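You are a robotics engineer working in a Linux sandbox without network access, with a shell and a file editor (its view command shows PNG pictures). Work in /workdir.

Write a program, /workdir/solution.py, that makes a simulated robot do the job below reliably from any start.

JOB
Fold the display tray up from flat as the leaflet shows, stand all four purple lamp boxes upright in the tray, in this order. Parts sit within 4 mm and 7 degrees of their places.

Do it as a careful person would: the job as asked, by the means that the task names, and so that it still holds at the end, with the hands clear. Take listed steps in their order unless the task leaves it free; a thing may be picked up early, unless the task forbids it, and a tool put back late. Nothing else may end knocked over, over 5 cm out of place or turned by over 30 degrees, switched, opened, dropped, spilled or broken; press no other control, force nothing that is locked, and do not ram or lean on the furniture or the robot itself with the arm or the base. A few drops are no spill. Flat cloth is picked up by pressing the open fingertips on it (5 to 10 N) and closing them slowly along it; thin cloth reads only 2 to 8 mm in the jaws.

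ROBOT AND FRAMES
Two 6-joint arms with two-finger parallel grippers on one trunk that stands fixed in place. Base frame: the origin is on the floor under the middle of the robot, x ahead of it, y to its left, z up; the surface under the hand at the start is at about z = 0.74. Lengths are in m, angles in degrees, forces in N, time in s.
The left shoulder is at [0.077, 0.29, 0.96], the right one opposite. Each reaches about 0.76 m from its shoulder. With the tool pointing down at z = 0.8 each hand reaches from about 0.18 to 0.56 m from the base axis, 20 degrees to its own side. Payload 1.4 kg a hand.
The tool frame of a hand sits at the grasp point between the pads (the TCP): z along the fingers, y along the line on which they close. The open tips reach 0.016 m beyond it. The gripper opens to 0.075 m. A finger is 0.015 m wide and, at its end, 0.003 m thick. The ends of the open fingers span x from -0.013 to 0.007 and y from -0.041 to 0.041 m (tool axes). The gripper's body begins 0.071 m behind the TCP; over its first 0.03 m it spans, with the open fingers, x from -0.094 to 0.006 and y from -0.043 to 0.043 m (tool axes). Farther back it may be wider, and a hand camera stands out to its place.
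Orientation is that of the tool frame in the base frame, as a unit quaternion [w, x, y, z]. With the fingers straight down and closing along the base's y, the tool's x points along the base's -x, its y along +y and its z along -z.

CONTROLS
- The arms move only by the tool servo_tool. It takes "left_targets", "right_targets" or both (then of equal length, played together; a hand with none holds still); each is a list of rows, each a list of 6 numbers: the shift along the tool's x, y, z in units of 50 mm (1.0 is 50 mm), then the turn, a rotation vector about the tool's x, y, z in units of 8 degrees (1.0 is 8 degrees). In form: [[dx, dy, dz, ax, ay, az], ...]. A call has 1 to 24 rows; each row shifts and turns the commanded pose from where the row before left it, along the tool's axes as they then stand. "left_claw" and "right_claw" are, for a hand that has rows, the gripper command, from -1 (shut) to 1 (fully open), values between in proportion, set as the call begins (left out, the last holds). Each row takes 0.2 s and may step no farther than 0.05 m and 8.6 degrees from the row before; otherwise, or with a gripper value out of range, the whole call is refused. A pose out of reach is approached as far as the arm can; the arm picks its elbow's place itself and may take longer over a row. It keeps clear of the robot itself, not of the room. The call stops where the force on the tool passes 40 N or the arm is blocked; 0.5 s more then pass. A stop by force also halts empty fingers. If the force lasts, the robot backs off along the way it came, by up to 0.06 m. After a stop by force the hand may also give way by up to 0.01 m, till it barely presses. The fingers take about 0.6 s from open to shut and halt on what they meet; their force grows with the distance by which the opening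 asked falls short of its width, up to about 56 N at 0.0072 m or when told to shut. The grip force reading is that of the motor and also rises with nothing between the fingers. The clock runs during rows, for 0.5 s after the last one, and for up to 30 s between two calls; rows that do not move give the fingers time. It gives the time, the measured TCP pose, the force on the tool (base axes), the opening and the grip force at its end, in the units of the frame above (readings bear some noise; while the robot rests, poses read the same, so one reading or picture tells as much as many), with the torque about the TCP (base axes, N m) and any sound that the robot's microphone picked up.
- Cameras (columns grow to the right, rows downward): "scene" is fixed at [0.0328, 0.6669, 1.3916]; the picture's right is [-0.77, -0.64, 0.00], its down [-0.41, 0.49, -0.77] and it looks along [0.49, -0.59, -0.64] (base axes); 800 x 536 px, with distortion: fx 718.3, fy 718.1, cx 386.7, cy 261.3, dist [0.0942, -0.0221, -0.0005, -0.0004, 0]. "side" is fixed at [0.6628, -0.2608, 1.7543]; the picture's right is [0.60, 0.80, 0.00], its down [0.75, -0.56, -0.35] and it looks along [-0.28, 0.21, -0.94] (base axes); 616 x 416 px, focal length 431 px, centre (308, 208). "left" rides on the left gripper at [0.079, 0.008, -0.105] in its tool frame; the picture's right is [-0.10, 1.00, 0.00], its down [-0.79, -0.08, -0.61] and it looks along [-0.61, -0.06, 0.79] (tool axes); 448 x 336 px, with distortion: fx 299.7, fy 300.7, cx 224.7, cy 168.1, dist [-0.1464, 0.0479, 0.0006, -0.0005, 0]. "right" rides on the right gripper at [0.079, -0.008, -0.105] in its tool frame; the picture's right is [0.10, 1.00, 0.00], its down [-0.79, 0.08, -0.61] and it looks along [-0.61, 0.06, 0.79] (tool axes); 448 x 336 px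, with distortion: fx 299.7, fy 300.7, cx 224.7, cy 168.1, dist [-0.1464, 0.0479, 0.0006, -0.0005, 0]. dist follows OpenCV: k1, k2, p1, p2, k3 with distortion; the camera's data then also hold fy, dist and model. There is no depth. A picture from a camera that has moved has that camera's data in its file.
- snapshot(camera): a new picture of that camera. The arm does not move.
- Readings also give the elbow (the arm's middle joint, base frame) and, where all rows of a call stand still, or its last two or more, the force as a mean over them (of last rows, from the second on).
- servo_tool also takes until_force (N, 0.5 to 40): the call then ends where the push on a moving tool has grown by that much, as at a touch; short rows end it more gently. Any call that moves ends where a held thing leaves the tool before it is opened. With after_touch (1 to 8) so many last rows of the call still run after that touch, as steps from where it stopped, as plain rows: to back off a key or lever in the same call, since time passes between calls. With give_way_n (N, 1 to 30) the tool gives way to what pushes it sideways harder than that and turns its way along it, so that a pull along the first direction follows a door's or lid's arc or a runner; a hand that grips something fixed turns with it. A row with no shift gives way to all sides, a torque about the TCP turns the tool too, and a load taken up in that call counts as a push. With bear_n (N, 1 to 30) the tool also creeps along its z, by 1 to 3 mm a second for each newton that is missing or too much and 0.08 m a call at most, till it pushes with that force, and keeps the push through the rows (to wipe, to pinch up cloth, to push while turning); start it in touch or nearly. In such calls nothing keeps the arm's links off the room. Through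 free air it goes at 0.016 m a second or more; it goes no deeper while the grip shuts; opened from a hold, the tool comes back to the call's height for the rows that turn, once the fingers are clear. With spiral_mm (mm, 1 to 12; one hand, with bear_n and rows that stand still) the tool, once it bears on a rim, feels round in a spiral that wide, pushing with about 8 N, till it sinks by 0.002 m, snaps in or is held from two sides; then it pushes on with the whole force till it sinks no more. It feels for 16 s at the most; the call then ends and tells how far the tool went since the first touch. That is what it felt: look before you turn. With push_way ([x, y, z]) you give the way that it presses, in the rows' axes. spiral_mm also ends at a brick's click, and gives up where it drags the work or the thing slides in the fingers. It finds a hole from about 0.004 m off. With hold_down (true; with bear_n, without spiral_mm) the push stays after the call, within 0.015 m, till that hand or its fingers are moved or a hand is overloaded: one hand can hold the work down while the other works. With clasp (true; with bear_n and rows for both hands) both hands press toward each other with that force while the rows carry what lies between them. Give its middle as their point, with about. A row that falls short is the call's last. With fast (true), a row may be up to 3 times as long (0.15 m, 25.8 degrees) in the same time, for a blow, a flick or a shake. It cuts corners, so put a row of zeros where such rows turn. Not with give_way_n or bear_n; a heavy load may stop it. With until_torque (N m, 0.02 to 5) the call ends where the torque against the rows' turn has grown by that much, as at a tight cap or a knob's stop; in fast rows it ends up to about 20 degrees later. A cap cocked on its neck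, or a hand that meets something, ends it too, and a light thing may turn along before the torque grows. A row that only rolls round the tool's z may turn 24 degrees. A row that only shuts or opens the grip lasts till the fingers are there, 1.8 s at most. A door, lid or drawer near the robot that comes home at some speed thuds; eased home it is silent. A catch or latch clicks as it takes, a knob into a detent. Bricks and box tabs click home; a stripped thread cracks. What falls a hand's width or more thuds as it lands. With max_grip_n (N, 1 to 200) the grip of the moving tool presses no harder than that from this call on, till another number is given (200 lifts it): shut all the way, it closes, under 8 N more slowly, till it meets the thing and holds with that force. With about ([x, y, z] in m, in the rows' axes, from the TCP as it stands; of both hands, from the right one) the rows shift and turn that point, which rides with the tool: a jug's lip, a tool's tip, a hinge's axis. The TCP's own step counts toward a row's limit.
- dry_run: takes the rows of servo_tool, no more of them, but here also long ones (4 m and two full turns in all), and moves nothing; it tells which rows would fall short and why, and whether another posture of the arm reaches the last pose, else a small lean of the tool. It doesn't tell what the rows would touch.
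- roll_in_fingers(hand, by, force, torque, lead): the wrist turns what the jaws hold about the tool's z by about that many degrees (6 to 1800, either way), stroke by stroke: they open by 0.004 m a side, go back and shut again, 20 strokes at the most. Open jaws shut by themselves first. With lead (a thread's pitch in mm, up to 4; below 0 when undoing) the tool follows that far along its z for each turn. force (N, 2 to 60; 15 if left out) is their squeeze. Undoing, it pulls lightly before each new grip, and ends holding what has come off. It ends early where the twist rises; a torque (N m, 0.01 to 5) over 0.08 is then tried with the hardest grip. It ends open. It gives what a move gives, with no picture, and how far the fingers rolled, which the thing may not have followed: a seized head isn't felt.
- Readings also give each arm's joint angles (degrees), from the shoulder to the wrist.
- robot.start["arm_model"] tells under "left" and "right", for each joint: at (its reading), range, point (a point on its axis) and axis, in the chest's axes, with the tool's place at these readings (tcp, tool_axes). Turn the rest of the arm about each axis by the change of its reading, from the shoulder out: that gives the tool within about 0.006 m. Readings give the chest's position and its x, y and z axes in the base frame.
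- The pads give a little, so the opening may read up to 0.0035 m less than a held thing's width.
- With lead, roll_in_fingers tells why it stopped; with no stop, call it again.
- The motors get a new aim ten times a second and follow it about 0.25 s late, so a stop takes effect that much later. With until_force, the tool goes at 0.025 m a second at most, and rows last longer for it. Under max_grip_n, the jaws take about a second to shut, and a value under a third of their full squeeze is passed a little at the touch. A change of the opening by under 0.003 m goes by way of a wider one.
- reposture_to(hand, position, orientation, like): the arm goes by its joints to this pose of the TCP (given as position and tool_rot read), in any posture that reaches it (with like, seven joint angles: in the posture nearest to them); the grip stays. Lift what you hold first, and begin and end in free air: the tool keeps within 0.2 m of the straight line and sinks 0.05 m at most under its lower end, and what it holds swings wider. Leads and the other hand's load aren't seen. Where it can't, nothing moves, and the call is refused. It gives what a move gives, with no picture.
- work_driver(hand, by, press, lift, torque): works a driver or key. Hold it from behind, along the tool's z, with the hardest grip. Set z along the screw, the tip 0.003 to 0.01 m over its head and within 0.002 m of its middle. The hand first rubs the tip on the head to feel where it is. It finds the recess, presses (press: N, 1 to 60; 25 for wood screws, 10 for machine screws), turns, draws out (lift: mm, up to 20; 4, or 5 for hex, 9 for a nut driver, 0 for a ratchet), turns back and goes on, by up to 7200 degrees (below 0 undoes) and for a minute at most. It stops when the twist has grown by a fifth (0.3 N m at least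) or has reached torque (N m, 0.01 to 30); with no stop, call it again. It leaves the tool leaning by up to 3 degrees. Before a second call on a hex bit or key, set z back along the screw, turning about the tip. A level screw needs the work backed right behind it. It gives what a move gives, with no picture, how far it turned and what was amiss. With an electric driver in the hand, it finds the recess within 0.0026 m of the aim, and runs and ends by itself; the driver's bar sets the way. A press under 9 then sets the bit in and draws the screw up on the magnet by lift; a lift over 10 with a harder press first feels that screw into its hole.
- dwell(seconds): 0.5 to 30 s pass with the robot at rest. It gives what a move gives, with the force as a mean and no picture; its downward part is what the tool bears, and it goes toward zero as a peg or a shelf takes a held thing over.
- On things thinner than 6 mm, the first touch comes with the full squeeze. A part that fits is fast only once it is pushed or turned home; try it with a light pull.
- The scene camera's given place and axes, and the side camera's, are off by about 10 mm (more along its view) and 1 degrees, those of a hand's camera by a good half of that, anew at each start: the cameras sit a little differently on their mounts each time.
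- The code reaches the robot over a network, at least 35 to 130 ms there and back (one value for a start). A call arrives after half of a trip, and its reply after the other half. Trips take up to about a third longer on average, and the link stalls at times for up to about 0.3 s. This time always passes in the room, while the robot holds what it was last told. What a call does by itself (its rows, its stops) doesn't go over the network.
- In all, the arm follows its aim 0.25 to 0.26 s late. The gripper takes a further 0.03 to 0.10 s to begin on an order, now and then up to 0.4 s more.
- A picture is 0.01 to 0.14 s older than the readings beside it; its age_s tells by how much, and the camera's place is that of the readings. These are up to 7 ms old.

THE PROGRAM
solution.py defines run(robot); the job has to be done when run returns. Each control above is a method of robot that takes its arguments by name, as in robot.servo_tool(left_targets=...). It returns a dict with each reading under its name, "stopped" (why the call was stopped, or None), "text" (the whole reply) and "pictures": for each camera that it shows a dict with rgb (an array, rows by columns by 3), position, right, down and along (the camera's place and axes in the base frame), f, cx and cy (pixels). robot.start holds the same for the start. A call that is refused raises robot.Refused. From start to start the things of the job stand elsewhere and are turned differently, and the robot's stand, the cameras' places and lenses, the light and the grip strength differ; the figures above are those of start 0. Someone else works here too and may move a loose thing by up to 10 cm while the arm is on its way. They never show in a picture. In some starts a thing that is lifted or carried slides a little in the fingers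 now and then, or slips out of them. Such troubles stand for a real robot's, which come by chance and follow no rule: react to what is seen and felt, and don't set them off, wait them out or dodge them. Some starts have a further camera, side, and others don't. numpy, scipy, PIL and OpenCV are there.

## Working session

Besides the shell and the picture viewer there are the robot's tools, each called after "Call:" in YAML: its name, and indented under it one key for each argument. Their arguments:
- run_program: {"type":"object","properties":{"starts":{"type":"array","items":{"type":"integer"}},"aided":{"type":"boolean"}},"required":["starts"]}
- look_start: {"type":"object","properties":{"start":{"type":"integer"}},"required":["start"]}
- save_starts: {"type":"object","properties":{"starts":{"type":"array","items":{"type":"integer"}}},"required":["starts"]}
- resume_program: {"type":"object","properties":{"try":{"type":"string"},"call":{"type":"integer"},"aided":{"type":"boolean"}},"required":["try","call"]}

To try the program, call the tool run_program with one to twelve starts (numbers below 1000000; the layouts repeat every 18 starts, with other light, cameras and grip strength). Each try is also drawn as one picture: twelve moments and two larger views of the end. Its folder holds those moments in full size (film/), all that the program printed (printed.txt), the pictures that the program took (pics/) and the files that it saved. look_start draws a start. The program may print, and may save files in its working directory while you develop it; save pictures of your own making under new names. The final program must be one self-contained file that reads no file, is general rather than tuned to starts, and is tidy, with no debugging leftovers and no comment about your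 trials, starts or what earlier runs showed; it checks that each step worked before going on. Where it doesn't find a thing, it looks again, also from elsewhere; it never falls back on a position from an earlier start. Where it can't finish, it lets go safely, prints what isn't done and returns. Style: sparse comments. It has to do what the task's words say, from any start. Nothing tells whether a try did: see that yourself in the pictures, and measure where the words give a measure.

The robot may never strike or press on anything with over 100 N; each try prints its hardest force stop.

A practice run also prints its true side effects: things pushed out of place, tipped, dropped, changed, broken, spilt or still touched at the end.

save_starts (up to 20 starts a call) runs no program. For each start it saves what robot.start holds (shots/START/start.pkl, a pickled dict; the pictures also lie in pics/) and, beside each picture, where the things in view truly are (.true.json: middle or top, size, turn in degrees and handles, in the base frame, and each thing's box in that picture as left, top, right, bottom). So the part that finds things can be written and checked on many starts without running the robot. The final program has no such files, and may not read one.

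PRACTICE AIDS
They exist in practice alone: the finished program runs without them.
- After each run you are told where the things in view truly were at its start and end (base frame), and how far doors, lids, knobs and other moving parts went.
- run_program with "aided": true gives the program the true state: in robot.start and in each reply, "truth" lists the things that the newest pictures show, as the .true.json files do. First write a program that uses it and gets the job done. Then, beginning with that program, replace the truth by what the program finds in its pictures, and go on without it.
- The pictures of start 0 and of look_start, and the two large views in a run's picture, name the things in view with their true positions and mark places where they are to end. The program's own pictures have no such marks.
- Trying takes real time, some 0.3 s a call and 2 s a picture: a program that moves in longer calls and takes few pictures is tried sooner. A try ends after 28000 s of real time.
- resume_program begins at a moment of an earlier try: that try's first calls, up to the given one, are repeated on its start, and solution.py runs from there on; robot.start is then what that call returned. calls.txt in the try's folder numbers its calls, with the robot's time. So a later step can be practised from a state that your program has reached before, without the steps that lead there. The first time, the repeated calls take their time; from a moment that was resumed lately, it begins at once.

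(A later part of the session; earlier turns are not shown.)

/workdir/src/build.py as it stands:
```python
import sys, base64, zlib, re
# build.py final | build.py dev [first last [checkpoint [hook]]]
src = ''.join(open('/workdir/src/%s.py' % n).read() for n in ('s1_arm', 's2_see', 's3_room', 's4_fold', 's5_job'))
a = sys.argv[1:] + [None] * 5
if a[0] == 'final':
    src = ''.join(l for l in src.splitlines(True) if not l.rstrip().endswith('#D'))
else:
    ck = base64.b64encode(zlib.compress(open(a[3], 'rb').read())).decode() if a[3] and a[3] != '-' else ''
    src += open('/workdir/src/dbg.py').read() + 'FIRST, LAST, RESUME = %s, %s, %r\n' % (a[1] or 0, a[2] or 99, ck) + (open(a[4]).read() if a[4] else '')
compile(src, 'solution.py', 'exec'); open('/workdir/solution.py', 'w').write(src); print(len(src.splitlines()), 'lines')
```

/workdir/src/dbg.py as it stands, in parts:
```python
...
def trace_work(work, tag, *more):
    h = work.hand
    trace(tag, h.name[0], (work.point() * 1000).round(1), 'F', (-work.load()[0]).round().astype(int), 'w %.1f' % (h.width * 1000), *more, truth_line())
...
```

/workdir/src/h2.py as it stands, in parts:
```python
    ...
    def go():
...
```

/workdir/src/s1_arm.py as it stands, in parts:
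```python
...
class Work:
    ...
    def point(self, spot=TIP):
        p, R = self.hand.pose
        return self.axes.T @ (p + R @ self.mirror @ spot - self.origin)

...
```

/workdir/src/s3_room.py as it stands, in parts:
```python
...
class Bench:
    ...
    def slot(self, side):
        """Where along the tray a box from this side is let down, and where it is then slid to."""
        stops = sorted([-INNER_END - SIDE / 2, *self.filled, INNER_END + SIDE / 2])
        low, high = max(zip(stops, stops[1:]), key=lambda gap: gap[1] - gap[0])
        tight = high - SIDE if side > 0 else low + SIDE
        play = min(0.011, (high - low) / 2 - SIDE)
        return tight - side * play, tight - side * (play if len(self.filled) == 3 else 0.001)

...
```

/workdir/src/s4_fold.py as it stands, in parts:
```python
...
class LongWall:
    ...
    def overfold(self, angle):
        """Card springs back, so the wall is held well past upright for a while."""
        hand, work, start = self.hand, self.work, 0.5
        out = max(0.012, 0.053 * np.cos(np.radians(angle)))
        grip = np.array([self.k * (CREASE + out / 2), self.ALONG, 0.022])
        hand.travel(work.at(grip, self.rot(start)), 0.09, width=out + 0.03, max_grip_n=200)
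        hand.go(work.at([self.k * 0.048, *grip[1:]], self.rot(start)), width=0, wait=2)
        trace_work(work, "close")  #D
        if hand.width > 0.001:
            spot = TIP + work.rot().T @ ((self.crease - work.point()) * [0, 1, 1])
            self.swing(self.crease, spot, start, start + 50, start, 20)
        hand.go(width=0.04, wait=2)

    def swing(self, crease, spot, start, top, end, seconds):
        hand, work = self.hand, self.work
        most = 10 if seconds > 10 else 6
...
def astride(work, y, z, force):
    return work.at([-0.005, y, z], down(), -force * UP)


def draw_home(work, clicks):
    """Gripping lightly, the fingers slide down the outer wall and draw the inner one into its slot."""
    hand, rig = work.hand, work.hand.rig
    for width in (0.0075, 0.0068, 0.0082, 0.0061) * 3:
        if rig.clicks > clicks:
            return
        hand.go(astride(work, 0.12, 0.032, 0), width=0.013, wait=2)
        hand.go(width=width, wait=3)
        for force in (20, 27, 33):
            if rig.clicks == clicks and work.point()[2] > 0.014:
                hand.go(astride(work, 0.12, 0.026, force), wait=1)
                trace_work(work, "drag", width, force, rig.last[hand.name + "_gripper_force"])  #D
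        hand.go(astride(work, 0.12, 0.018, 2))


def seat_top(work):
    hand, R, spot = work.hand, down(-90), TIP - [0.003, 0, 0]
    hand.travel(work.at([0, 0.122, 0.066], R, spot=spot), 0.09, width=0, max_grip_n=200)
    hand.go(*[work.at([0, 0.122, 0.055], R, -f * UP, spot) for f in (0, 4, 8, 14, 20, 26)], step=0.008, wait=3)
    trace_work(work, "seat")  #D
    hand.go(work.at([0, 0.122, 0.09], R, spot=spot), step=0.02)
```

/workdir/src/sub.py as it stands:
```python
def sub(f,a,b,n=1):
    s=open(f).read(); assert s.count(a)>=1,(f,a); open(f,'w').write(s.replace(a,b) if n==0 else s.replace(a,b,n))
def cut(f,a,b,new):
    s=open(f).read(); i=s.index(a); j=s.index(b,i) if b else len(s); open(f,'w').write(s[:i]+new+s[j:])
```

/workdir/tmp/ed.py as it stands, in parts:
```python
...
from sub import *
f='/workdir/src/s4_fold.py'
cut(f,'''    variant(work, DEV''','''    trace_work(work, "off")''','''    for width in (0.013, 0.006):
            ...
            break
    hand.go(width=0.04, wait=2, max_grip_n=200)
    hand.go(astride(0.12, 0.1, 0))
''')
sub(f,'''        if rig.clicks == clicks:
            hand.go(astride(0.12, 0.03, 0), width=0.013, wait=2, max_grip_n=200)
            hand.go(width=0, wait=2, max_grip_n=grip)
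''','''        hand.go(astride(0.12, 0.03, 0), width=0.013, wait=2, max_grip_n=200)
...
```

```bash
cd /workdir/src; cat s3_room.py; cat off.py; cat h2.py
```

```text
# ---------------------------------------------------------------- the table and the boxes

SIDE, TALL, BULB, GRIP_DEPTH = 0.054, 0.097, 0.062, 0.018
INNER_END, RIM = 0.1173, 0.056
CELL = 0.005
GRID = np.stack(np.meshgrid(np.arange(0.1, 0.8, CELL), np.arange(-0.7, 0.7, CELL), indexing="ij"), axis=-1)


def level(xy, height):
    return np.concatenate([xy, np.full_like(xy[..., :1], TABLE + height)], axis=-1)


def cell(image, xy):
    return sample(np.float32(image), ((xy - GRID[0, 0]) / CELL)[..., ::-1])


def locate_boxes(views, count, known=()):
    """Roughly where boxes stand: columns that show purple in some pictures and green in none."""
    purple, found = [view.purple.copy() for view in views], list(known)
    block = np.array(list(product((-0.045, 0.045), (-0.045, 0.045), (-0.005, TALL + 0.015))))
    columns = [[view.project(level(GRID, z)) for z in (0.012, 0.035, 0.06, 0.085)] for view in views]
    shown = sum(sample(np.abs(view.card) + view.purple, uv) for view, own in zip(views, columns) for uv in own)
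    against = sum(sample(view.table + 0.3 * (view.card > 0), uv) for view, own in zip(views, columns) for uv in own)
    while len(found) < len(known) + count:
        for (view, mask), box in product(zip(views, purple), found):
            corners = placed(block, box)
            if ((corners - view.p) @ view.R)[:, 2].min() > 0.03:
                cv2.fillConvexPoly(mask, cv2.convexHull(view.project(corners).astype(np.int32)), 0)
        votes = sum(sample(mask, uv) for mask, own in zip(purple, columns) for uv in own)
        score = cv2.blur(np.float32((votes - against) / (shown + 3)), (7, 7))
        trace("box score %.2f" % score.max(), GRID.reshape(-1, 2)[score.argmax()])  #D
        if score.max() < 0.1:
            break
        found.append(np.r_[GRID.reshape(-1, 2)[score.argmax()], 0])
    return found[len(known):]


def find_face(view, near, span, height=TALL, half=(SIDE / 2, SIDE / 2), turns=np.arange(0, 90, 7.5)):
    """A box's upper face, a purple patch of known size: how well it shows (0 to 1), and its place."""
    ring = np.array([p for t in np.linspace(-0.85, 0.85, 10) for s in (-1, 1) for p in ((t, s), (s, t))])
    weights = np.repeat(np.float32([1, -1]) / len(ring), len(ring))

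    def points(margin):
        return np.vstack([np.c_[ring * np.add(half, d), np.full(len(ring), height)] for d in (-margin, margin)])

    score, near = view.search(view.purple, points(0.003), weights, near, span, 0.003, turns)
    soft = cv2.GaussianBlur(view.purple, (0, 0), 1.5)
    return score, view.search(soft, points(0.0015), weights, near, 0.004, 0.0007, np.arange(-6, 6.1, 1.5))[1]


def find_bulb(view, near, reach):
    """The pixel at the middle of the yellow bulb printed on a box's side, if that shows within reach."""
    _, _, stats, middles = cv2.connectedComponentsWithStats(np.uint8(view.yellow))
    return next((at for at, area in zip(middles[1:], stats[1:, 4]) if area > 600 and length(at - near) < reach), None)


def grip_pose(box, yaw, lean, lift=0.0, back=0.0):
    """The hand on an upright box, or drawn back from it along the fingers."""
    R = down(yaw, lean)
    return above(box, TALL - GRIP_DEPTH + lift) - back * R[:, 2], R


def grip_slack(side, xy, yaw, lean):
    return min(slack(side, grip_pose(xy, yaw, lean, lift=0.012)), slack(side, grip_pose(xy, yaw, lean, back=0.06)))


class Bench:
    """Where the table has been seen free, and where the boxes stand: loose ones, and those in the tray."""

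    def __init__(self, tray):
        self.tray, self.seen, self.boxes, self.filled = tray, np.zeros(GRID.shape[:2], bool), [], []

    def in_tray(self, along):
        return np.r_[placed(np.array([0, along, 0]), self.tray.place)[:2], self.tray.place[2]]

    def stowed(self):
        return [self.in_tray(along) for along in self.filled]

    def slot(self, side):
        """Where along the tray a box from this side is let down, and where it is then slid to."""
        stops = sorted([-INNER_END - SIDE / 2, *self.filled, INNER_END + SIDE / 2])
        low, high = max(zip(stops, stops[1:]), key=lambda gap: gap[1] - gap[0])
        tight = high - SIDE if side > 0 else low + SIDE
        play = min(0.011, (high - low) / 2 - SIDE)
        return tight - side * play, tight - side * (play if len(self.filled) == 3 else 0.001)

    def note(self, view):
        self.seen |= (view.at(view.table, level(GRID, 0)) > 0.9) & (length(GRID - view.p[:2]) < 0.55)

    def front_edge(self):
        middle = self.seen[:, np.abs(GRID[0, :, 1]) < 0.25].mean(axis=1)
        return GRID[np.argmax(middle > 0.4 * middle.max()), 0, 0]

    def room(self):
        """How far each cell is from anything that is not table: its edges, the leaflet, what is still unseen."""
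        free = self.seen | (outside(GRID, self.tray.place, (WALL_EDGE, FLAP_EDGE)) < 0.015)
        for box in self.boxes:
            free |= length(GRID - box[:2]) < 0.045
        free = cv2.morphologyEx(np.uint8(free), cv2.MORPH_CLOSE, np.ones((5, 5)))
        return cv2.distanceTransform(np.pad(free, 1), cv2.DIST_L2, 5)[1:-1, 1:-1] * CELL

    def distance(self, xy, but=None):
        others = [box for box in self.boxes if box is not but] + self.stowed()
        return np.min([length(xy - box[:2]) for box in others], axis=0)

    def crowding(self, box, xy, yaw, lean):
        """How far the open fingers or the camera would reach into other boxes."""
        p, R = grip_pose(xy, yaw, lean)
        parts = [(p + R @ [x, y, 0], 0.008) for x in (-0.015, 0.005) for y in (-0.046, 0.046)]
        for spot, size in (([0.079, 0, -0.105], 0.03), ([-0.07, 0.02, -0.095], 0.035), ([-0.07, -0.02, -0.095], 0.035)):
            parts += [(p + R @ spot, size)] * int((p + R @ spot)[2] < TABLE + TALL + size)
        return max(0, *(0.038 + size - self.distance(point[:2], box) for point, size in parts))

    def lane(self, box, goal):
        """A way for a carried box, straight or by one turning point, no higher than it need be: rows of x, y, lift."""
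        vias = np.vstack([(box[:2] + goal) / 2, GRID[::6, ::6].reshape(-1, 2)])
        t = np.linspace(0, 1, 16)[:, None, None]
        lanes = np.concatenate([box[:2] + t * (vias - box[:2]), vias + t[1:] * (goal - vias)])
        rim = RIM if self.tray.angle("wall", FRONT) > 45 else 0
        lifts = np.maximum((self.distance(lanes, box) < 0.088) * (TALL + 0.006),
                           (outside(lanes, self.tray.place, (CREASE, END)) < 0.06) * rim)
        astray = np.maximum(0, 0.045 - cell(self.room(), lanes)).mean(axis=0)
        best = np.argmin(length(vias - box[:2]) + length(vias - goal) + 4 * lifts.max(axis=0) + 100 * astray)
        lifts = np.lib.stride_tricks.sliding_window_view(np.pad(lifts[:, best], 1), 3).max(axis=1)
        return np.c_[lanes[:, best], lifts + 0.016]


class Carrier:
    """One hand taking up one upright box, and carrying it."""

    def __init__(self, box, hand, yaw, lean):
        self.box, self.hand, self.yaw, self.lean = box, hand, yaw, lean
        self.offset, self.trim, self.sight = np.zeros(3), np.zeros(3), None

    def pose(self, xy, yaw, lift):
        p, R = grip_pose(xy, yaw, self.lean, lift)
        return p + turn(z=yaw) @ self.offset + self.trim, R

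    def position(self, height=0.0):
        """Where the held box's axis is, this far above its foot."""
        (p, R), (q, Q) = self.hand.pose, grip_pose((0, 0), 0, self.lean)
        return p + R @ Q.T @ (above((0, 0), height) - q - self.offset)

    def holds(self):
        return abs(self.hand.width - SIDE) < 0.006

    def take(self):
        hand, goal = self.hand, grip_pose(self.box, self.yaw, self.lean)
        hand.go(goal, step=0.015, wait=1)
        trace("down", ((hand.pose[0] - goal[0]) * 1000).round(1))  #D
        if length(hand.pose[0] - goal[0]) < 0.014:
            hand.go(width=0, wait=3, max_grip_n=25)
            view, face = hand.view(), turn(z=self.yaw) @ [-SIDE / 2, 0, 0]
            self.sight = find_bulb(view, view.project(above(self.box, BULB) + face), 50)
            if self.sight is not None:
                self.box[:2] = (view.meet(self.sight, BULB) - face)[:2]
            trace_box(None, "took %s" % self.sight, self.box, hand.width)  #D
            if self.holds() and (self.sight is not None or self.lean < 0):
                self.offset = turn(z=-self.yaw) @ (hand.pose[0] - grip_pose(self.box, self.yaw, self.lean)[0])
                return True
        self.leave()
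        return False

    def steady(self):
        """Whether the box still sits in the fingers as it was taken."""
        view = self.hand.view()  #D
        trace_box(None, "steady %s %s" % (self.sight, find_bulb(view, self.sight, 70)), np.r_[self.position(TALL / 2)[:2], self.yaw], "z %.3f" % self.position(TALL / 2)[2])  #D
        return self.holds() and find_bulb(self.hand.view(), self.sight, 7) is not None

    def carry(self, lane, yaw):
        """The box's place is kept up to date in case it gets away."""
        way = [self.pose(row, heading, row[2]) for row, heading in zip(lane, np.linspace(self.yaw, yaw, len(lane)))]
        keep = [0, *(i for i in range(1, len(lane) - 1) if i % 3 == 0 or np.ptp(lane[i - 1:i + 2, 2])), -1]
        done = self.hand.go(*[way[i] for i in keep], step=0.025, wait=1)
        self.box[:], self.yaw = (*self.position()[:2], yaw), yaw
        return done and self.holds()

    def reach(self, xy, lift):
        """A slow move, of which the soft arm's miss is taken off the next; False if something is in the way."""
        done = self.hand.go(self.pose(xy, self.yaw, lift), step=0.01, wait=1)
        miss = above(xy, lift) - self.position()
        self.trim[:2] = np.clip(self.trim[:2] + 0.8 * miss[:2], -0.008, 0.008)
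        self.box[:2] = self.position()[:2]
        trace_box(None, "reach %.3f" % lift, self.box, (miss * 1000).round(1))  #D
        return done and self.holds() and miss[2] > -0.008

    def set_down(self, xy, floor=0.0):
        if self.holds():
            self.hand.go(self.pose(xy, self.yaw, floor + 0.008), step=0.02)
            self.reach(xy, floor - 0.004)
        self.leave()

    def leave(self):
        self.hand.go(width=OPEN, wait=3, max_grip_n=200)
        p, R = self.hand.pose
        self.hand.go((p - 0.06 * R[:, 2] + 0.015 * UP, R), step=0.02, wait=1)


import pickle, json, sys, glob
from PIL import Image
for n in ('s1_arm','s2_see','s3_room','s4_fold','s5_job'): exec(open('/workdir/src/%s.py'%n).read())
_view=Hand.view
exec(open('/workdir/src/dbg.py').read())
def trace(*a): print(*a)
class R_: pass
def load(run):
    shots=pickle.load(open('/workdir/runs/%s/shots.pkl'%run,'rb'))
    files=sorted((f for f in glob.glob('/workdir/runs/%s/pics/*.png'%run) if '/000_' not in f),key=lambda f:int(f.split('/')[-1].split('_')[0]))
    for s,f in zip(shots,files): s['file']=f; assert s['hand'] in f
    rb=R_(); rb.start={h+k:v for h in ('left','right') for k,v in (('_position',[.3,0,1]),('_tool_rot',[0,0,1,0]))}
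    job=Job(rb); DEV['job']=job
    return job,shots
def view_of(job,run,s):
    h=getattr(job.rig,s['hand']); x,y,z,w=Rotation.from_matrix(s['reading'][1]).as_quat()
    job.rig.last={**job.rig.last,h.name+'_position':s['reading'][0],h.name+'_tool_rot':[w,x,y,z],h.name+'_grip_width':s['width']}
    f=s['file']
    DEV['truth']=s['truth']; DEV['boxes']=s['boxes']; DEV['calls']=s['call']
    return View({**s['pic'],'rgb':np.array(Image.open(f).convert('RGB'))},h)
def true_place(s):
    t=s['truth']['']; return np.array([*t['centre'][:2],(t['yaw']+180)%180-90])
def HOOK(job, steps):
    def go():
        hand = job.rig.right; rig = job.rig
        work = Work(hand, job.tray.place); work.origin = work.origin + work.axes @ (work.point() - [-0.0045, 0.120, 0.0203]) * [1, 1, 0]
        def st(): return '%.1f/%.0f/z%.0f/%s' % (hand.width * 1000, rig.last['right_gripper_force'], work.point()[2] * 1000, ','.join('%.0f' % DEV['truth']['left ' + n]['now'] for n in ('outer wall', 'wall top', 'inner wall')))
        def seq(name, *items):
            out = []
            for w, g in items:
                hand.go(width=w / 1000, wait=3, **({'max_grip_n': g} if g else {})); out.append('%s%s:%s' % (w, '@%d' % g if g else '', st()))
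            trace('SEQ', name, ' '.join(out))
        def light():
            for i in range(6):
                hand.go(astride(work, 0.12, 0.032, 0), width=0.013, wait=2, max_grip_n=200); hand.go(width=0, wait=3, max_grip_n=7)
                if rig.last['right_gripper_force'] < 14: break
            trace('light', i, st())
        seq('wide', (13, 200), (18, 0), (24, 0), (18, 0), (13, 0), (6, 0))
        for _ in range(3):
            light(); seq('raise', (0, 10), (0, 13), (0, 16), (0, 19), (0, 22))
        light()
        hand.go(astride(work, 0.12, 0.026, 20), wait=1); trace('drag', st())
        hand.go(astride(work, 0.12, 0.018, 2))
        seq('wide', (13, 200), (18, 0), (24, 0), (18, 0), (13, 0))
        for g in (13, 16, 19):
            light(); seq('raise', (0, g))
            for f in (20, 27, 33):
                if work.point()[2] > 0.014: hand.go(astride(work, 0.12, 0.026, f), wait=1); trace('drag', f, st())
            hand.go(astride(work, 0.12, 0.018, 2))
    return [('exp', go)]
```

```bash
cd /workdir/src; python3 - <<'E'
from sub import *
cut('s4_fold.py','def draw_home','def seat_top','''def draw_home(work, clicks):
    """Gripping lightly, the fingers slide down the outer wall and draw the inner one into its slot."""
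    hand, rig = work.hand, work.hand.rig
    for _ in range(14):
        if rig.clicks > clicks:
            return
        hand.go(astride(work, 0.12, 0.032, 0), width=0.013, wait=2, max_grip_n=200)
        hand.go(width=0, wait=3, max_grip_n=7)
        trace_work(work, "light", rig.last[hand.name + "_gripper_force"])  #D
        if rig.last[hand.name + "_gripper_force"] < 24:
            for force in (20, 27, 33):
                if rig.clicks == clicks and work.point()[2] > 0.014:
                    hand.go(astride(work, 0.12, 0.026, force), wait=1)
                    trace_work(work, "drag", force, rig.last[hand.name + "_gripper_force"])  #D
            hand.go(astride(work, 0.12, 0.018, 2))


''')
sub('s4_fold.py','''    hand.go(width=0.04, wait=2)
    hand.go(astride(work, 0.12, 0.1, 0))
    trace_work(work, "off")  #D
''','''    hand.go(width=0.04, wait=2, max_grip_n=200)
    hand.go(astride(work, 0.12, 0.1, 0))
    trace_work(work, "off")  #D
    if rig.clicks == clicks:
        seat_top(work)
''')
E
python3 build.py dev
```

```text
1496 lines
```

Call:
run_program:
  starts: [2,3,4,5,7,8]
  aided: true

```text
start 2: the program ran to its end; ended at 892 s after 509 calls; force stops 0; side effects: none; picture: runs/050_start2/film.png
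truly, at the start (base frame, m): display tray middle [0.488, -0.172, 0.741], turned 128.0 degrees; purple lamp box middle [0.476, 0.083, 0.788], turned -166.0 degrees; purple lamp box middle [0.622, 0.052, 0.788], turned 146.0 degrees; purple lamp box middle [0.521, -0.464, 0.788], turned 158.0 degrees; purple lamp box middle [0.426, -0.365, 0.788], turned 27.0 degrees; display tray back wall middle [0.43, -0.216, 0.741], turned to -0.0 degrees (shut 90.0, open 0.0); display tray right back ear middle [0.344, -0.103, 0.741], turned to 0.0 degrees (shut 90.0, open 0.0); display tray right outer wall middle [0.395, -0.051, 0.741], turned to 0.0 degrees (shut 90.0, open 0.0); display tray right wall top middle [0.376, -0.027, 0.741], turned to -0.0 degrees (shut 90.0, open 0.0); display tray left back ear middle [0.518, -0.328, 0.741], turned to 0.0 degrees (shut 90.0, open 0.0); display tray right inner wall middle [0.359, -0.004, 0.741], turned to -0.0 degrees (shut 90.0, open 0.0); display tray front wall middle [0.546, -0.127, 0.741], turned to -0.0 degrees (shut 90.0, open 0.0); display tray right front ear middle [0.457, -0.015, 0.741], turned to 0.0 degrees (shut 90.0, open 0.0); display tray left outer wall middle [0.581, -0.293, 0.741], turned to 0.0 degrees (shut 90.0, open 0.0); display tray left wall top middle [0.599, -0.316, 0.741], turned to -0.0 degrees (shut 90.0, open 0.0); display tray left front ear middle [0.631, -0.241, 0.741], turned to 0.0 degrees (shut 90.0, open 0.0)
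truly, at the end (base frame, m): display tray middle [0.391, -0.012, 0.741], turned 95.0 degrees; purple lamp box middle [0.389, 0.023, 0.791], turned 95.0 degrees; purple lamp box middle [0.384, 0.077, 0.791], turned -175.0 degrees; purple lamp box middle [0.395, -0.042, 0.791], turned -87.0 degrees; purple lamp box middle [0.397, -0.101, 0.791], turned 95.0 degrees; display tray left wall top middle [0.401, -0.134, 0.795], turned to 89.4 degrees (shut 90.0, open 0.0); display tray left back ear middle [0.375, -0.136, 0.766], turned to 89.4 degrees (shut 90.0, open 0.0); display tray left outer wall middle [0.401, -0.138, 0.768], turned to 89.5 degrees (shut 90.0, open 0.0); display tray left inner wall middle [0.401, -0.13, 0.769], turned to 89.8 degrees (shut 90.0, open 0.0); display tray right wall top middle [0.382, 0.11, 0.795], turned to 89.5 degrees (shut 90.0, open 0.0); display tray left front ear middle [0.427, -0.132, 0.766], turned to 89.4 degrees (shut 90.0, open 0.0); display tray right back ear middle [0.356, 0.108, 0.766], turned to 89.9 degrees (shut 90.0, open 0.0); display tray right outer wall middle [0.381, 0.114, 0.768], turned to 89.5 degrees (shut 90.0, open 0.0); display tray right inner wall middle [0.382, 0.107, 0.769], turned to 89.7 degrees (shut 90.0, open 0.0); display tray right front ear middle [0.408, 0.112, 0.766], turned to 89.4 degrees (shut 90.0, open 0.0); display tray back wall middle [0.346, -0.016, 0.768], turned to 91.4 degrees (shut 90.0, open 0.0)
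truly, parts that move: display tray back wall turns from 90 (shut) to 0 (open) degrees: -0 at the start, -0 to 139.1 on the way, 91.4 at the end; display tray right back ear turns from 90 (shut) to 0 (open) degrees: 0 at the start, -6.1 to 158 on the way, 89.9 at the end; display tray right outer wall turns from 90 (shut) to 0 (open) degrees: 0 at the start, 0 to 90.7 on the way, 89.5 at the end; display tray right wall top turns from 90 (shut) to 0 (open) degrees: -0 at the start, -0.1 to 89.5 on the way, 89.5 at the end; display tray left back ear turns from 90 (shut) to 0 (open) degrees: 0 at the start, -6.1 to 141 on the way, 89.4 at the end; display tray right inner wall turns from 90 (shut) to 0 (open) degrees: -0 at the start, -0.2 to 111.4 on the way, 89.7 at the end; display tray front wall turns from 90 (shut) to 0 (open) degrees: -0 at the start, -0 to 135.5 on the way, 91.4 at the end; display tray right front ear turns from 90 (shut) to 0 (open) degrees: 0 at the start, -1.8 to 144.6 on the way, 89.4 at the end

start 3: the program ran to its end; ended at 962 s after 531 calls; force stops 0; side effects: none; picture: runs/050_start3/film.png
truly, at the start (base frame, m): display tray middle [0.527, 0.013, 0.741], turned -91.0 degrees; purple lamp box middle [0.359, -0.014, 0.788], turned 91.0 degrees; purple lamp box middle [0.393, 0.18, 0.788], turned -11.0 degrees; purple lamp box middle [0.411, -0.383, 0.788], turned -106.0 degrees; purple lamp box middle [0.388, -0.235, 0.788], turned -24.0 degrees; display tray right front ear middle [0.452, -0.127, 0.741], turned to 0.0 degrees (shut 90.0, open 0.0); display tray right inner wall middle [0.522, -0.198, 0.741], turned to -0.0 degrees (shut 90.0, open 0.0); display tray right wall top middle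 [0.523, -0.169, 0.741], turned to -0.0 degrees (shut 90.0, open 0.0); display tray right outer wall middle [0.523, -0.139, 0.741], turned to 0.0 degrees (shut 90.0, open 0.0); display tray right back ear middle [0.595, -0.131, 0.741], turned to 0.0 degrees (shut 90.0, open 0.0); display tray front wall middle [0.454, 0.015, 0.741], turned to -0.0 degrees (shut 90.0, open 0.0); display tray left inner wall middle [0.532, 0.225, 0.741], turned to -0.0 degrees (shut 90.0, open 0.0); display tray left wall top middle [0.531, 0.196, 0.741], turned to -0.0 degrees (shut 90.0, open 0.0); display tray left front ear middle [0.459, 0.157, 0.741], turned to 0.0 degrees (shut 90.0, open 0.0); display tray left outer wall middle [0.53, 0.166, 0.741], turned to 0.0 degrees (shut 90.0, open 0.0); display tray back wall middle [0.6, 0.012, 0.741], turned to -0.0 degrees (shut 90.0, open 0.0)
truly, at the end (base frame, m): display tray middle [0.408, -0.018, 0.741], turned -94.0 degrees; purple lamp box middle [0.415, 0.006, 0.791], turned 175.0 degrees; purple lamp box middle [0.411, 0.067, 0.791], turned -95.0 degrees; purple lamp box middle [0.407, -0.052, 0.791], turned -92.0 degrees; purple lamp box middle [0.405, -0.107, 0.791], turned 86.0 degrees; display tray right wall top middle [0.4, -0.14, 0.795], turned to 88.9 degrees (shut 90.0, open 0.0); display tray right front ear middle [0.374, -0.139, 0.766], turned to 89.4 degrees (shut 90.0, open 0.0); display tray right outer wall middle [0.4, -0.144, 0.768], turned to 89.5 degrees (shut 90.0, open 0.0); display tray right inner wall middle [0.401, -0.137, 0.769], turned to 90.3 degrees (shut 90.0, open 0.0); display tray left wall top middle [0.416, 0.105, 0.795], turned to 88.3 degrees (shut 90.0, open 0.0); display tray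 right back ear middle [0.426, -0.142, 0.766], turned to 89.4 degrees (shut 90.0, open 0.0); display tray left front ear middle [0.39, 0.106, 0.766], turned to 89.4 degrees (shut 90.0, open 0.0); display tray left outer wall middle [0.416, 0.108, 0.768], turned to 89.5 degrees (shut 90.0, open 0.0); display tray left inner wall middle [0.415, 0.101, 0.769], turned to 90.9 degrees (shut 90.0, open 0.0); display tray left back ear middle [0.441, 0.103, 0.766], turned to 89.4 degrees (shut 90.0, open 0.0); display tray front wall middle [0.362, -0.015, 0.768], turned to 91.4 degrees (shut 90.0, open 0.0)
truly, parts that move: display tray right front ear turns from 90 (shut) to 0 (open) degrees: 0 at the start, -4.9 to 145.3 on the way, 89.4 at the end; display tray right inner wall turns from 90 (shut) to 0 (open) degrees: -0 at the start, -0 to 115 on the way, 90.3 at the end; display tray right wall top turns from 90 (shut) to 0 (open) degrees: -0 at the start, -0.1 to 89.1 on the way, 88.9 at the end; display tray right outer wall turns from 90 (shut) to 0 (open) degrees: 0 at the start, -0.1 to 90.5 on the way, 89.5 at the end; display tray right back ear turns from 90 (shut) to 0 (open) degrees: 0 at the start, -0.3 to 139.5 on the way, 89.4 at the end; display tray front wall turns from 90 (shut) to 0 (open) degrees: -0 at the start, -0 to 138.3 on the way, 91.4 at the end; display tray left inner wall turns from 90 (shut) to 0 (open) degrees: -0 at the start, -0.1 to 112.3 on the way, 90.9 at the end; display tray left wall top turns from 90 (shut) to 0 (open) degrees: -0 at the start, -0 to 88.3 on the way, 88.3 at the end

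start 4: the program ran to its end; ended at 793 s after 438 calls; force stops 0; side effects: none; picture: runs/050_start4/film.png
truly, at the start (base frame, m): display tray middle [0.45, -0.003, 0.741], turned -73.0 degrees; purple lamp box middle [0.437, 0.366, 0.788], turned -159.0 degrees; purple lamp box middle [0.635, 0.286, 0.788], turned -118.0 degrees; purple lamp box middle [0.603, -0.319, 0.788], turned 151.0 degrees; purple lamp box middle [0.347, -0.261, 0.788], turned -51.0 degrees; display tray right front ear middle [0.424, -0.16, 0.741], turned to 0.0 degrees (shut 90.0, open 0.0); display tray front wall middle [0.38, -0.024, 0.741], turned to -0.0 degrees (shut 90.0, open 0.0); display tray right outer wall middle [0.495, -0.149, 0.741], turned to 0.0 degrees (shut 90.0, open 0.0); display tray right wall top middle [0.504, -0.177, 0.741], turned to -0.0 degrees (shut 90.0, open 0.0); display tray right inner wall middle [0.512, -0.205, 0.741], turned to -0.0 degrees (shut 90.0, open 0.0); display tray right back ear middle [0.56, -0.118, 0.741], turned to 0.0 degrees (shut 90.0, open 0.0); display tray left front ear middle [0.34, 0.112, 0.741], turned to 0.0 degrees (shut 90.0, open 0.0); display tray back wall middle [0.52, 0.019, 0.741], turned to -0.0 degrees (shut 90.0, open 0.0); display tray left outer wall middle [0.406, 0.143, 0.741], turned to 0.0 degrees (shut 90.0, open 0.0); display tray left inner wall middle [0.388, 0.199, 0.741], turned to -0.0 degrees (shut 90.0, open 0.0); display tray left wall top middle [0.397, 0.172, 0.741], turned to -0.0 degrees (shut 90.0, open 0.0)
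truly, at the end (base frame, m): display tray middle [0.41, -0.012, 0.741], turned -89.0 degrees; purple lamp box middle [0.411, 0.021, 0.791], turned 92.0 degrees; purple lamp box middle [0.409, 0.077, 0.791], turned -179.0 degrees; purple lamp box middle [0.411, -0.102, 0.791], turned -89.0 degrees; purple lamp box middle [0.411, -0.042, 0.791], turned 1.0 degrees; display tray right wall top middle [0.413, -0.135, 0.795], turned to 89.1 degrees (shut 90.0, open 0.0); display tray right front ear middle [0.387, -0.135, 0.766], turned to 89.4 degrees (shut 90.0, open 0.0); display tray right outer wall middle [0.413, -0.138, 0.768], turned to 89.5 degrees (shut 90.0, open 0.0); display tray left wall top middle [0.408, 0.111, 0.795], turned to 89.0 degrees (shut 90.0, open 0.0); display tray right inner wall middle [0.412, -0.131, 0.769], turned to 90.2 degrees (shut 90.0, open 0.0); display tray left front ear middle [0.382, 0.11, 0.766], turned to 89.6 degrees (shut 90.0, open 0.0); display tray left outer wall middle [0.408, 0.114, 0.768], turned to 89.5 degrees (shut 90.0, open 0.0); display tray right back ear middle [0.439, -0.134, 0.766], turned to 89.4 degrees (shut 90.0, open 0.0); display tray left inner wall middle [0.408, 0.107, 0.769], turned to 90.2 degrees (shut 90.0, open 0.0); display tray left back ear middle [0.434, 0.111, 0.766], turned to 89.6 degrees (shut 90.0, open 0.0); display tray front wall middle [0.364, -0.013, 0.768], turned to 91.4 degrees (shut 90.0, open 0.0)
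truly, parts that move: display tray right front ear turns from 90 (shut) to 0 (open) degrees: 0 at the start, -5.6 to 134.2 on the way, 89.4 at the end; display tray front wall turns from 90 (shut) to 0 (open) degrees: -0 at the start, -0 to 138.8 on the way, 91.4 at the end; display tray right outer wall turns from 90 (shut) to 0 (open) degrees: 0 at the start, 0 to 90.5 on the way, 89.5 at the end; display tray right wall top turns from 90 (shut) to 0 (open) degrees: -0 at the start, -0 to 89.1 on the way, 89.1 at the end; display tray right inner wall turns from 90 (shut) to 0 (open) degrees: -0 at the start, -0 to 111.1 on the way, 90.2 at the end; display tray right back ear turns from 90 (shut) to 0 (open) degrees: 0 at the start, -1.4 to 143.4 on the way, 89.4 at the end; display tray left front ear turns from 90 (shut) to 0 (open) degrees: 0 at the start, -5.6 to 155.4 on the way, 89.6 at the end; display tray back wall turns from 90 (shut) to 0 (open) degrees: -0 at the start, -0 to 135.4 on the way, 91.4 at the end

start 5: the program crashed; ended at 812 s after 457 calls; force stops 0; side effects: none; picture: runs/050_start5/film.png
truly, at the start (base frame, m): display tray middle [0.367, -0.108, 0.741], turned 131.0 degrees; purple lamp box middle [0.497, 0.083, 0.788], turned 124.0 degrees; purple lamp box middle [0.269, 0.167, 0.788], turned 19.0 degrees; purple lamp box middle [0.284, -0.345, 0.788], turned -9.0 degrees; purple lamp box middle [0.475, -0.39, 0.788], turned -63.0 degrees; display tray right outer wall middle [0.268, 0.008, 0.741], turned to 0.0 degrees (shut 90.0, open 0.0); display tray right wall top middle [0.249, 0.031, 0.741], turned to -0.0 degrees (shut 90.0, open 0.0); display tray right inner wall middle [0.23,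 0.053, 0.741], turned to -0.0 degrees (shut 90.0, open 0.0); display tray right front ear middle [0.329, 0.047, 0.741], turned to 0.0 degrees (shut 90.0, open 0.0); display tray right back ear middle [0.22, -0.046, 0.741], turned to 0.0 degrees (shut 90.0, open 0.0); display tray left back ear middle [0.406, -0.262, 0.741], turned to 0.0 degrees (shut 90.0, open 0.0); display tray left outer wall middle [0.466, -0.224, 0.741], turned to 0.0 degrees (shut 90.0, open 0.0); display tray back wall middle [0.312, -0.155, 0.741], turned to -0.0 degrees (shut 90.0, open 0.0); display tray front wall middle [0.423, -0.06, 0.741], turned to -0.0 degrees (shut 90.0, open 0.0); display tray left wall top middle [0.486, -0.246, 0.741], turned to -0.0 degrees (shut 90.0, open 0.0); display tray left inner wall middle [0.505, -0.268, 0.741], turned to -0.0 degrees (shut 90.0, open 0.0)
truly, at the end (base frame, m): display tray middle [0.362, 0.005, 0.741], turned 94.0 degrees; purple lamp box middle [0.354, 0.094, 0.791], turned 94.0 degrees; purple lamp box middle [0.357, 0.039, 0.791], turned -86.0 degrees; purple lamp box middle [0.362, -0.025, 0.791], turned 5.0 degrees; purple lamp box middle [0.368, -0.083, 0.791], turned 3.0 degrees; display tray left wall top middle [0.37, -0.117, 0.795], turned to 89.4 degrees (shut 90.0, open 0.0); display tray back wall middle [0.316, 0.002, 0.768], turned to 91.4 degrees (shut 90.0, open 0.0); display tray front wall middle [0.408, 0.008, 0.768], turned to 91.4 degrees (shut 90.0, open 0.0); display tray left inner wall middle [0.37, -0.114, 0.769], turned to 89.8 degrees (shut 90.0, open 0.0); display tray left outer wall middle [0.37, -0.121, 0.768], turned to 89.5 degrees (shut 90.0, open 0.0); display tray left back ear middle [0.344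, -0.119, 0.766], turned to 89.4 degrees (shut 90.0, open 0.0); display tray left front ear middle [0.396, -0.116, 0.766], turned to 89.4 degrees (shut 90.0, open 0.0); display tray right wall top middle [0.354, 0.128, 0.795], turned to 89.5 degrees (shut 90.0, open 0.0); display tray right inner wall middle [0.354, 0.124, 0.769], turned to 89.7 degrees (shut 90.0, open 0.0); display tray right back ear middle [0.328, 0.126, 0.766], turned to 89.4 degrees (shut 90.0, open 0.0); display tray right outer wall middle [0.354, 0.131, 0.768], turned to 89.5 degrees (shut 90.0, open 0.0)
truly, parts that move: display tray right outer wall turns from 90 (shut) to 0 (open) degrees: 0 at the start, 0 to 90.5 on the way, 89.5 at the end; display tray right wall top turns from 90 (shut) to 0 (open) degrees: -0 at the start, -0.1 to 89.6 on the way, 89.5 at the end; display tray right inner wall turns from 90 (shut) to 0 (open) degrees: -0 at the start, -0 to 111.5 on the way, 89.7 at the end; display tray right front ear turns from 90 (shut) to 0 (open) degrees: 0 at the start, -1.4 to 142.3 on the way, 89.4 at the end; display tray right back ear turns from 90 (shut) to 0 (open) degrees: 0 at the start, -5.6 to 144.8 on the way, 89.4 at the end; display tray left back ear turns from 90 (shut) to 0 (open) degrees: 0 at the start, -5.6 to 142.4 on the way, 89.4 at the end; display tray left outer wall turns from 90 (shut) to 0 (open) degrees: 0 at the start, 0 to 90.5 on the way, 89.5 at the end; display tray back wall turns from 90 (shut) to 0 (open) degrees: -0 at the start, -0 to 138.8 on the way, 91.4 at the end
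Traceback (most recent call last):
  File "solution.py", line 1430, in run
    trace_step(job, "end")  #D
    ~~~~~~~~~~^^^^^^^^^^^^
  File "solution.py", line 1481, in trace_step
    pickle.dump(job_state(job), open('ck_%s.pkl' % '_'.join(task.split()[:3]), 'wb')); pickle.dump(DEV['shots'], open('shots.pkl', 'wb'))
    ~~~~~~~~~~~^^^^^^^^^^^^^^^^^^^^^^^^^^^^^^^^^^^^^^^^^^^^^^^^^^^^^^^^^^^^^^^^^^^^^^
_pickle.PicklingError: Can't pickle <class '<run_path>.Hand'>: import of module '<run_path>' failed

start 7: the program ran to its end; ended at 802 s after 446 calls; force stops 0; side effects: none; picture: runs/050_start7/film.png
truly, at the start (base frame, m): display tray middle [0.512, -0.013, 0.741], turned -90.0 degrees; purple lamp box middle [0.375, 0.126, 0.788], turned -124.0 degrees; purple lamp box middle [0.58, 0.284, 0.788], turned 42.0 degrees; purple lamp box middle [0.618, -0.292, 0.788], turned 79.0 degrees; purple lamp box middle [0.596, -0.474, 0.788], turned -127.0 degrees; display tray left front ear middle [0.44, 0.13, 0.741], turned to 0.0 degrees (shut 90.0, open 0.0); display tray front wall middle [0.439, -0.013, 0.741], turned to -0.0 degrees (shut 90.0, open 0.0); display tray left outer wall middle [0.512, 0.14, 0.741], turned to 0.0 degrees (shut 90.0, open 0.0); display tray left wall top middle [0.512, 0.169, 0.741], turned to -0.0 degrees (shut 90.0, open 0.0); display tray left inner wall middle [0.512, 0.198, 0.741], turned to -0.0 degrees (shut 90.0, open 0.0); display tray left back ear middle [0.583, 0.129, 0.741], turned to 0.0 degrees (shut 90.0, open 0.0); display tray right front ear middle [0.44, -0.155, 0.741], turned to 0.0 degrees (shut 90.0, open 0.0); display tray back wall middle [0.585, -0.013, 0.741], turned to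 -0.0 degrees (shut 90.0, open 0.0); display tray right outer wall middle [0.511, -0.165, 0.741], turned to 0.0 degrees (shut 90.0, open 0.0); display tray right wall top middle [0.511, -0.195, 0.741], turned to -0.0 degrees (shut 90.0, open 0.0); display tray right back ear middle [0.583, -0.155, 0.741], turned to 0.0 degrees (shut 90.0, open 0.0)
truly, at the end (base frame, m): display tray middle [0.411, -0.016, 0.741], turned -90.0 degrees; purple lamp box middle [0.41, 0.019, 0.791], turned 180.0 degrees; purple lamp box middle [0.409, 0.074, 0.791], turned -90.0 degrees; purple lamp box middle [0.411, -0.105, 0.791], turned 179.0 degrees; purple lamp box middle [0.41, -0.047, 0.791], turned -1.0 degrees; display tray right wall top middle [0.41, -0.138, 0.795], turned to 89.5 degrees (shut 90.0, open 0.0); display tray right front ear middle [0.384, -0.138, 0.766], turned to 89.4 degrees (shut 90.0, open 0.0); display tray left wall top middle [0.412, 0.107, 0.795], turned to 88.8 degrees (shut 90.0, open 0.0); display tray right outer wall middle [0.41, -0.142, 0.768], turned to 89.5 degrees (shut 90.0, open 0.0); display tray left front ear middle [0.386, 0.107, 0.766], turned to 89.4 degrees (shut 90.0, open 0.0); display tray right inner wall middle [0.41, -0.135, 0.769], turned to 89.7 degrees (shut 90.0, open 0.0); display tray left outer wall middle [0.412, 0.11, 0.768], turned to 89.5 degrees (shut 90.0, open 0.0); display tray left inner wall middle [0.412, 0.103, 0.769], turned to 90.5 degrees (shut 90.0, open 0.0); display tray right back ear middle [0.436, -0.138, 0.766], turned to 89.4 degrees (shut 90.0, open 0.0); display tray left back ear middle [0.438, 0.107, 0.766], turned to 89.4 degrees (shut 90.0, open 0.0); display tray front wall middle [0.365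, -0.015, 0.768], turned to 91.4 degrees (shut 90.0, open 0.0)
truly, parts that move: display tray left front ear turns from 90 (shut) to 0 (open) degrees: 0 at the start, -4.6 to 143.5 on the way, 89.4 at the end; display tray front wall turns from 90 (shut) to 0 (open) degrees: -0 at the start, -0 to 138.1 on the way, 91.4 at the end; display tray left outer wall turns from 90 (shut) to 0 (open) degrees: 0 at the start, -0.1 to 90.5 on the way, 89.5 at the end; display tray left wall top turns from 90 (shut) to 0 (open) degrees: -0 at the start, -0.1 to 88.8 on the way, 88.8 at the end; display tray left inner wall turns from 90 (shut) to 0 (open) degrees: -0 at the start, -0.1 to 111.5 on the way, 90.5 at the end; display tray left back ear turns from 90 (shut) to 0 (open) degrees: 0 at the start, -1.5 to 143.3 on the way, 89.4 at the end; display tray right front ear turns from 90 (shut) to 0 (open) degrees: 0 at the start, -4.6 to 142.9 on the way, 89.4 at the end; display tray back wall turns from 90 (shut) to 0 (open) degrees: -0 at the start, -0 to 134.6 on the way, 91.4 at the end

start 8: the program crashed; ended at 129 s after 86 calls; force stops 0; side effects: none; picture: runs/050_start8/film.png
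truly, at the start (base frame, m): display tray middle [0.517, 0.008, 0.741], turned -126.0 degrees; purple lamp box middle [0.613, 0.399, 0.788], turned 17.0 degrees; purple lamp box middle [0.413, 0.233, 0.788], turned 7.0 degrees; purple lamp box middle [0.453, -0.329, 0.788], turned 126.0 degrees; purple lamp box middle [0.577, -0.255, 0.788], turned -71.0 degrees; display tray right inner wall middle [0.393, -0.163, 0.741], turned to -0.0 degrees (shut 90.0, open 0.0); display tray right wall top middle [0.41, -0.14, 0.741], turned to -0.0 degrees (shut 90.0, open 0.0); display tray right back ear middle [0.492, -0.149, 0.741], turned to 0.0 degrees (shut 90.0, open 0.0)
truly, at the end (base frame, m): display tray middle [0.517, 0.008, 0.741], turned -126.0 degrees; purple lamp box middle [0.613, 0.399, 0.788], turned 17.0 degrees; purple lamp box middle [0.383, 0.511, 0.788], turned 32.0 degrees; purple lamp box middle [0.483, -0.488, 0.788], turned 155.0 degrees; purple lamp box middle [0.593, -0.33, 0.788], turned -93.0 degrees; display tray left outer wall middle [0.606, 0.132, 0.741], turned to 0.0 degrees (shut 90.0, open 0.0); display tray left wall top middle [0.623, 0.156, 0.741], turned to -0.0 degrees (shut 90.0, open 0.0); display tray left inner wall middle [0.64, 0.18, 0.741], turned to -0.0 degrees (shut 90.0, open 0.0); display tray left front ear middle [0.542, 0.165, 0.741], turned to 0.0 degrees (shut 90.0, open 0.0); display tray left back ear middle [0.658, 0.082, 0.741], turned to 0.0 degrees (shut 90.0, open 0.0); display tray front wall middle [0.457, 0.051, 0.741], turned to -0.0 degrees (shut 90.0, open 0.0); display tray back wall middle [0.576, -0.035, 0.741], turned to -0.0 degrees (shut 90.0, open 0.0); leaflet middle [0.834, 0.053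, 0.873], turned -77.0 degrees; display tray right inner wall middle [0.393, -0.163, 0.741], turned to -0.0 degrees (shut 90.0, open 0.0); display tray right wall top middle [0.41, -0.14, 0.741], turned to -0.0 degrees (shut 90.0, open 0.0); display tray right front ear middle [0.376, -0.066, 0.741], turned to 0.0 degrees (shut 90.0, open 0.0)
truly, parts that move: display tray right inner wall turns from 90 (shut) to 0 (open) degrees: -0 at the start, -0 to -0 on the way, -0 at the end; display tray right wall top turns from 90 (shut) to 0 (open) degrees: -0 at the start, -0 to -0 on the way, -0 at the end; display tray right back ear turns from 90 (shut) to 0 (open) degrees: 0 at the start, 0 to 0 on the way, 0 at the end; display tray right front ear turns from 90 (shut) to 0 (open) degrees: 0 at the start, 0 to 0 on the way, 0 at the end; display tray right outer wall turns from 90 (shut) to 0 (open) degrees: 0 at the start, 0 to 0 on the way, 0 at the end; display tray front wall turns from 90 (shut) to 0 (open) degrees: -0 at the start, -0 to -0 on the way, -0 at the end; display tray left front ear turns from 90 (shut) to 0 (open) degrees: 0 at the start, 0 to 0 on the way, 0 at the end; display tray left outer wall turns from 90 (shut) to 0 (open) degrees: 0 at the start, 0 to 0 on the way, 0 at the end
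Traceback (most recent call last):
  File "solution.py", line 1425, in run
    trace_step(job, task)  #D
    ~~~~~~~~~~^^^^^^^^^^^
  File "solution.py", line 1481, in trace_step
    pickle.dump(job_state(job), open('ck_%s.pkl' % '_'.join(task.split()[:3]), 'wb')); pickle.dump(DEV['shots'], open('shots.pkl', 'wb'))
    ~~~~~~~~~~~^^^^^^^^^^^^^^^^^^^^^^^^^^^^^^^^^^^^^^^^^^^^^^^^^^^^^^^^^^^^^^^^^^^^^^
_pickle.PicklingError: Can't pickle <class '<run_path>.Hand'>: import of module '<run_path>' failed
```

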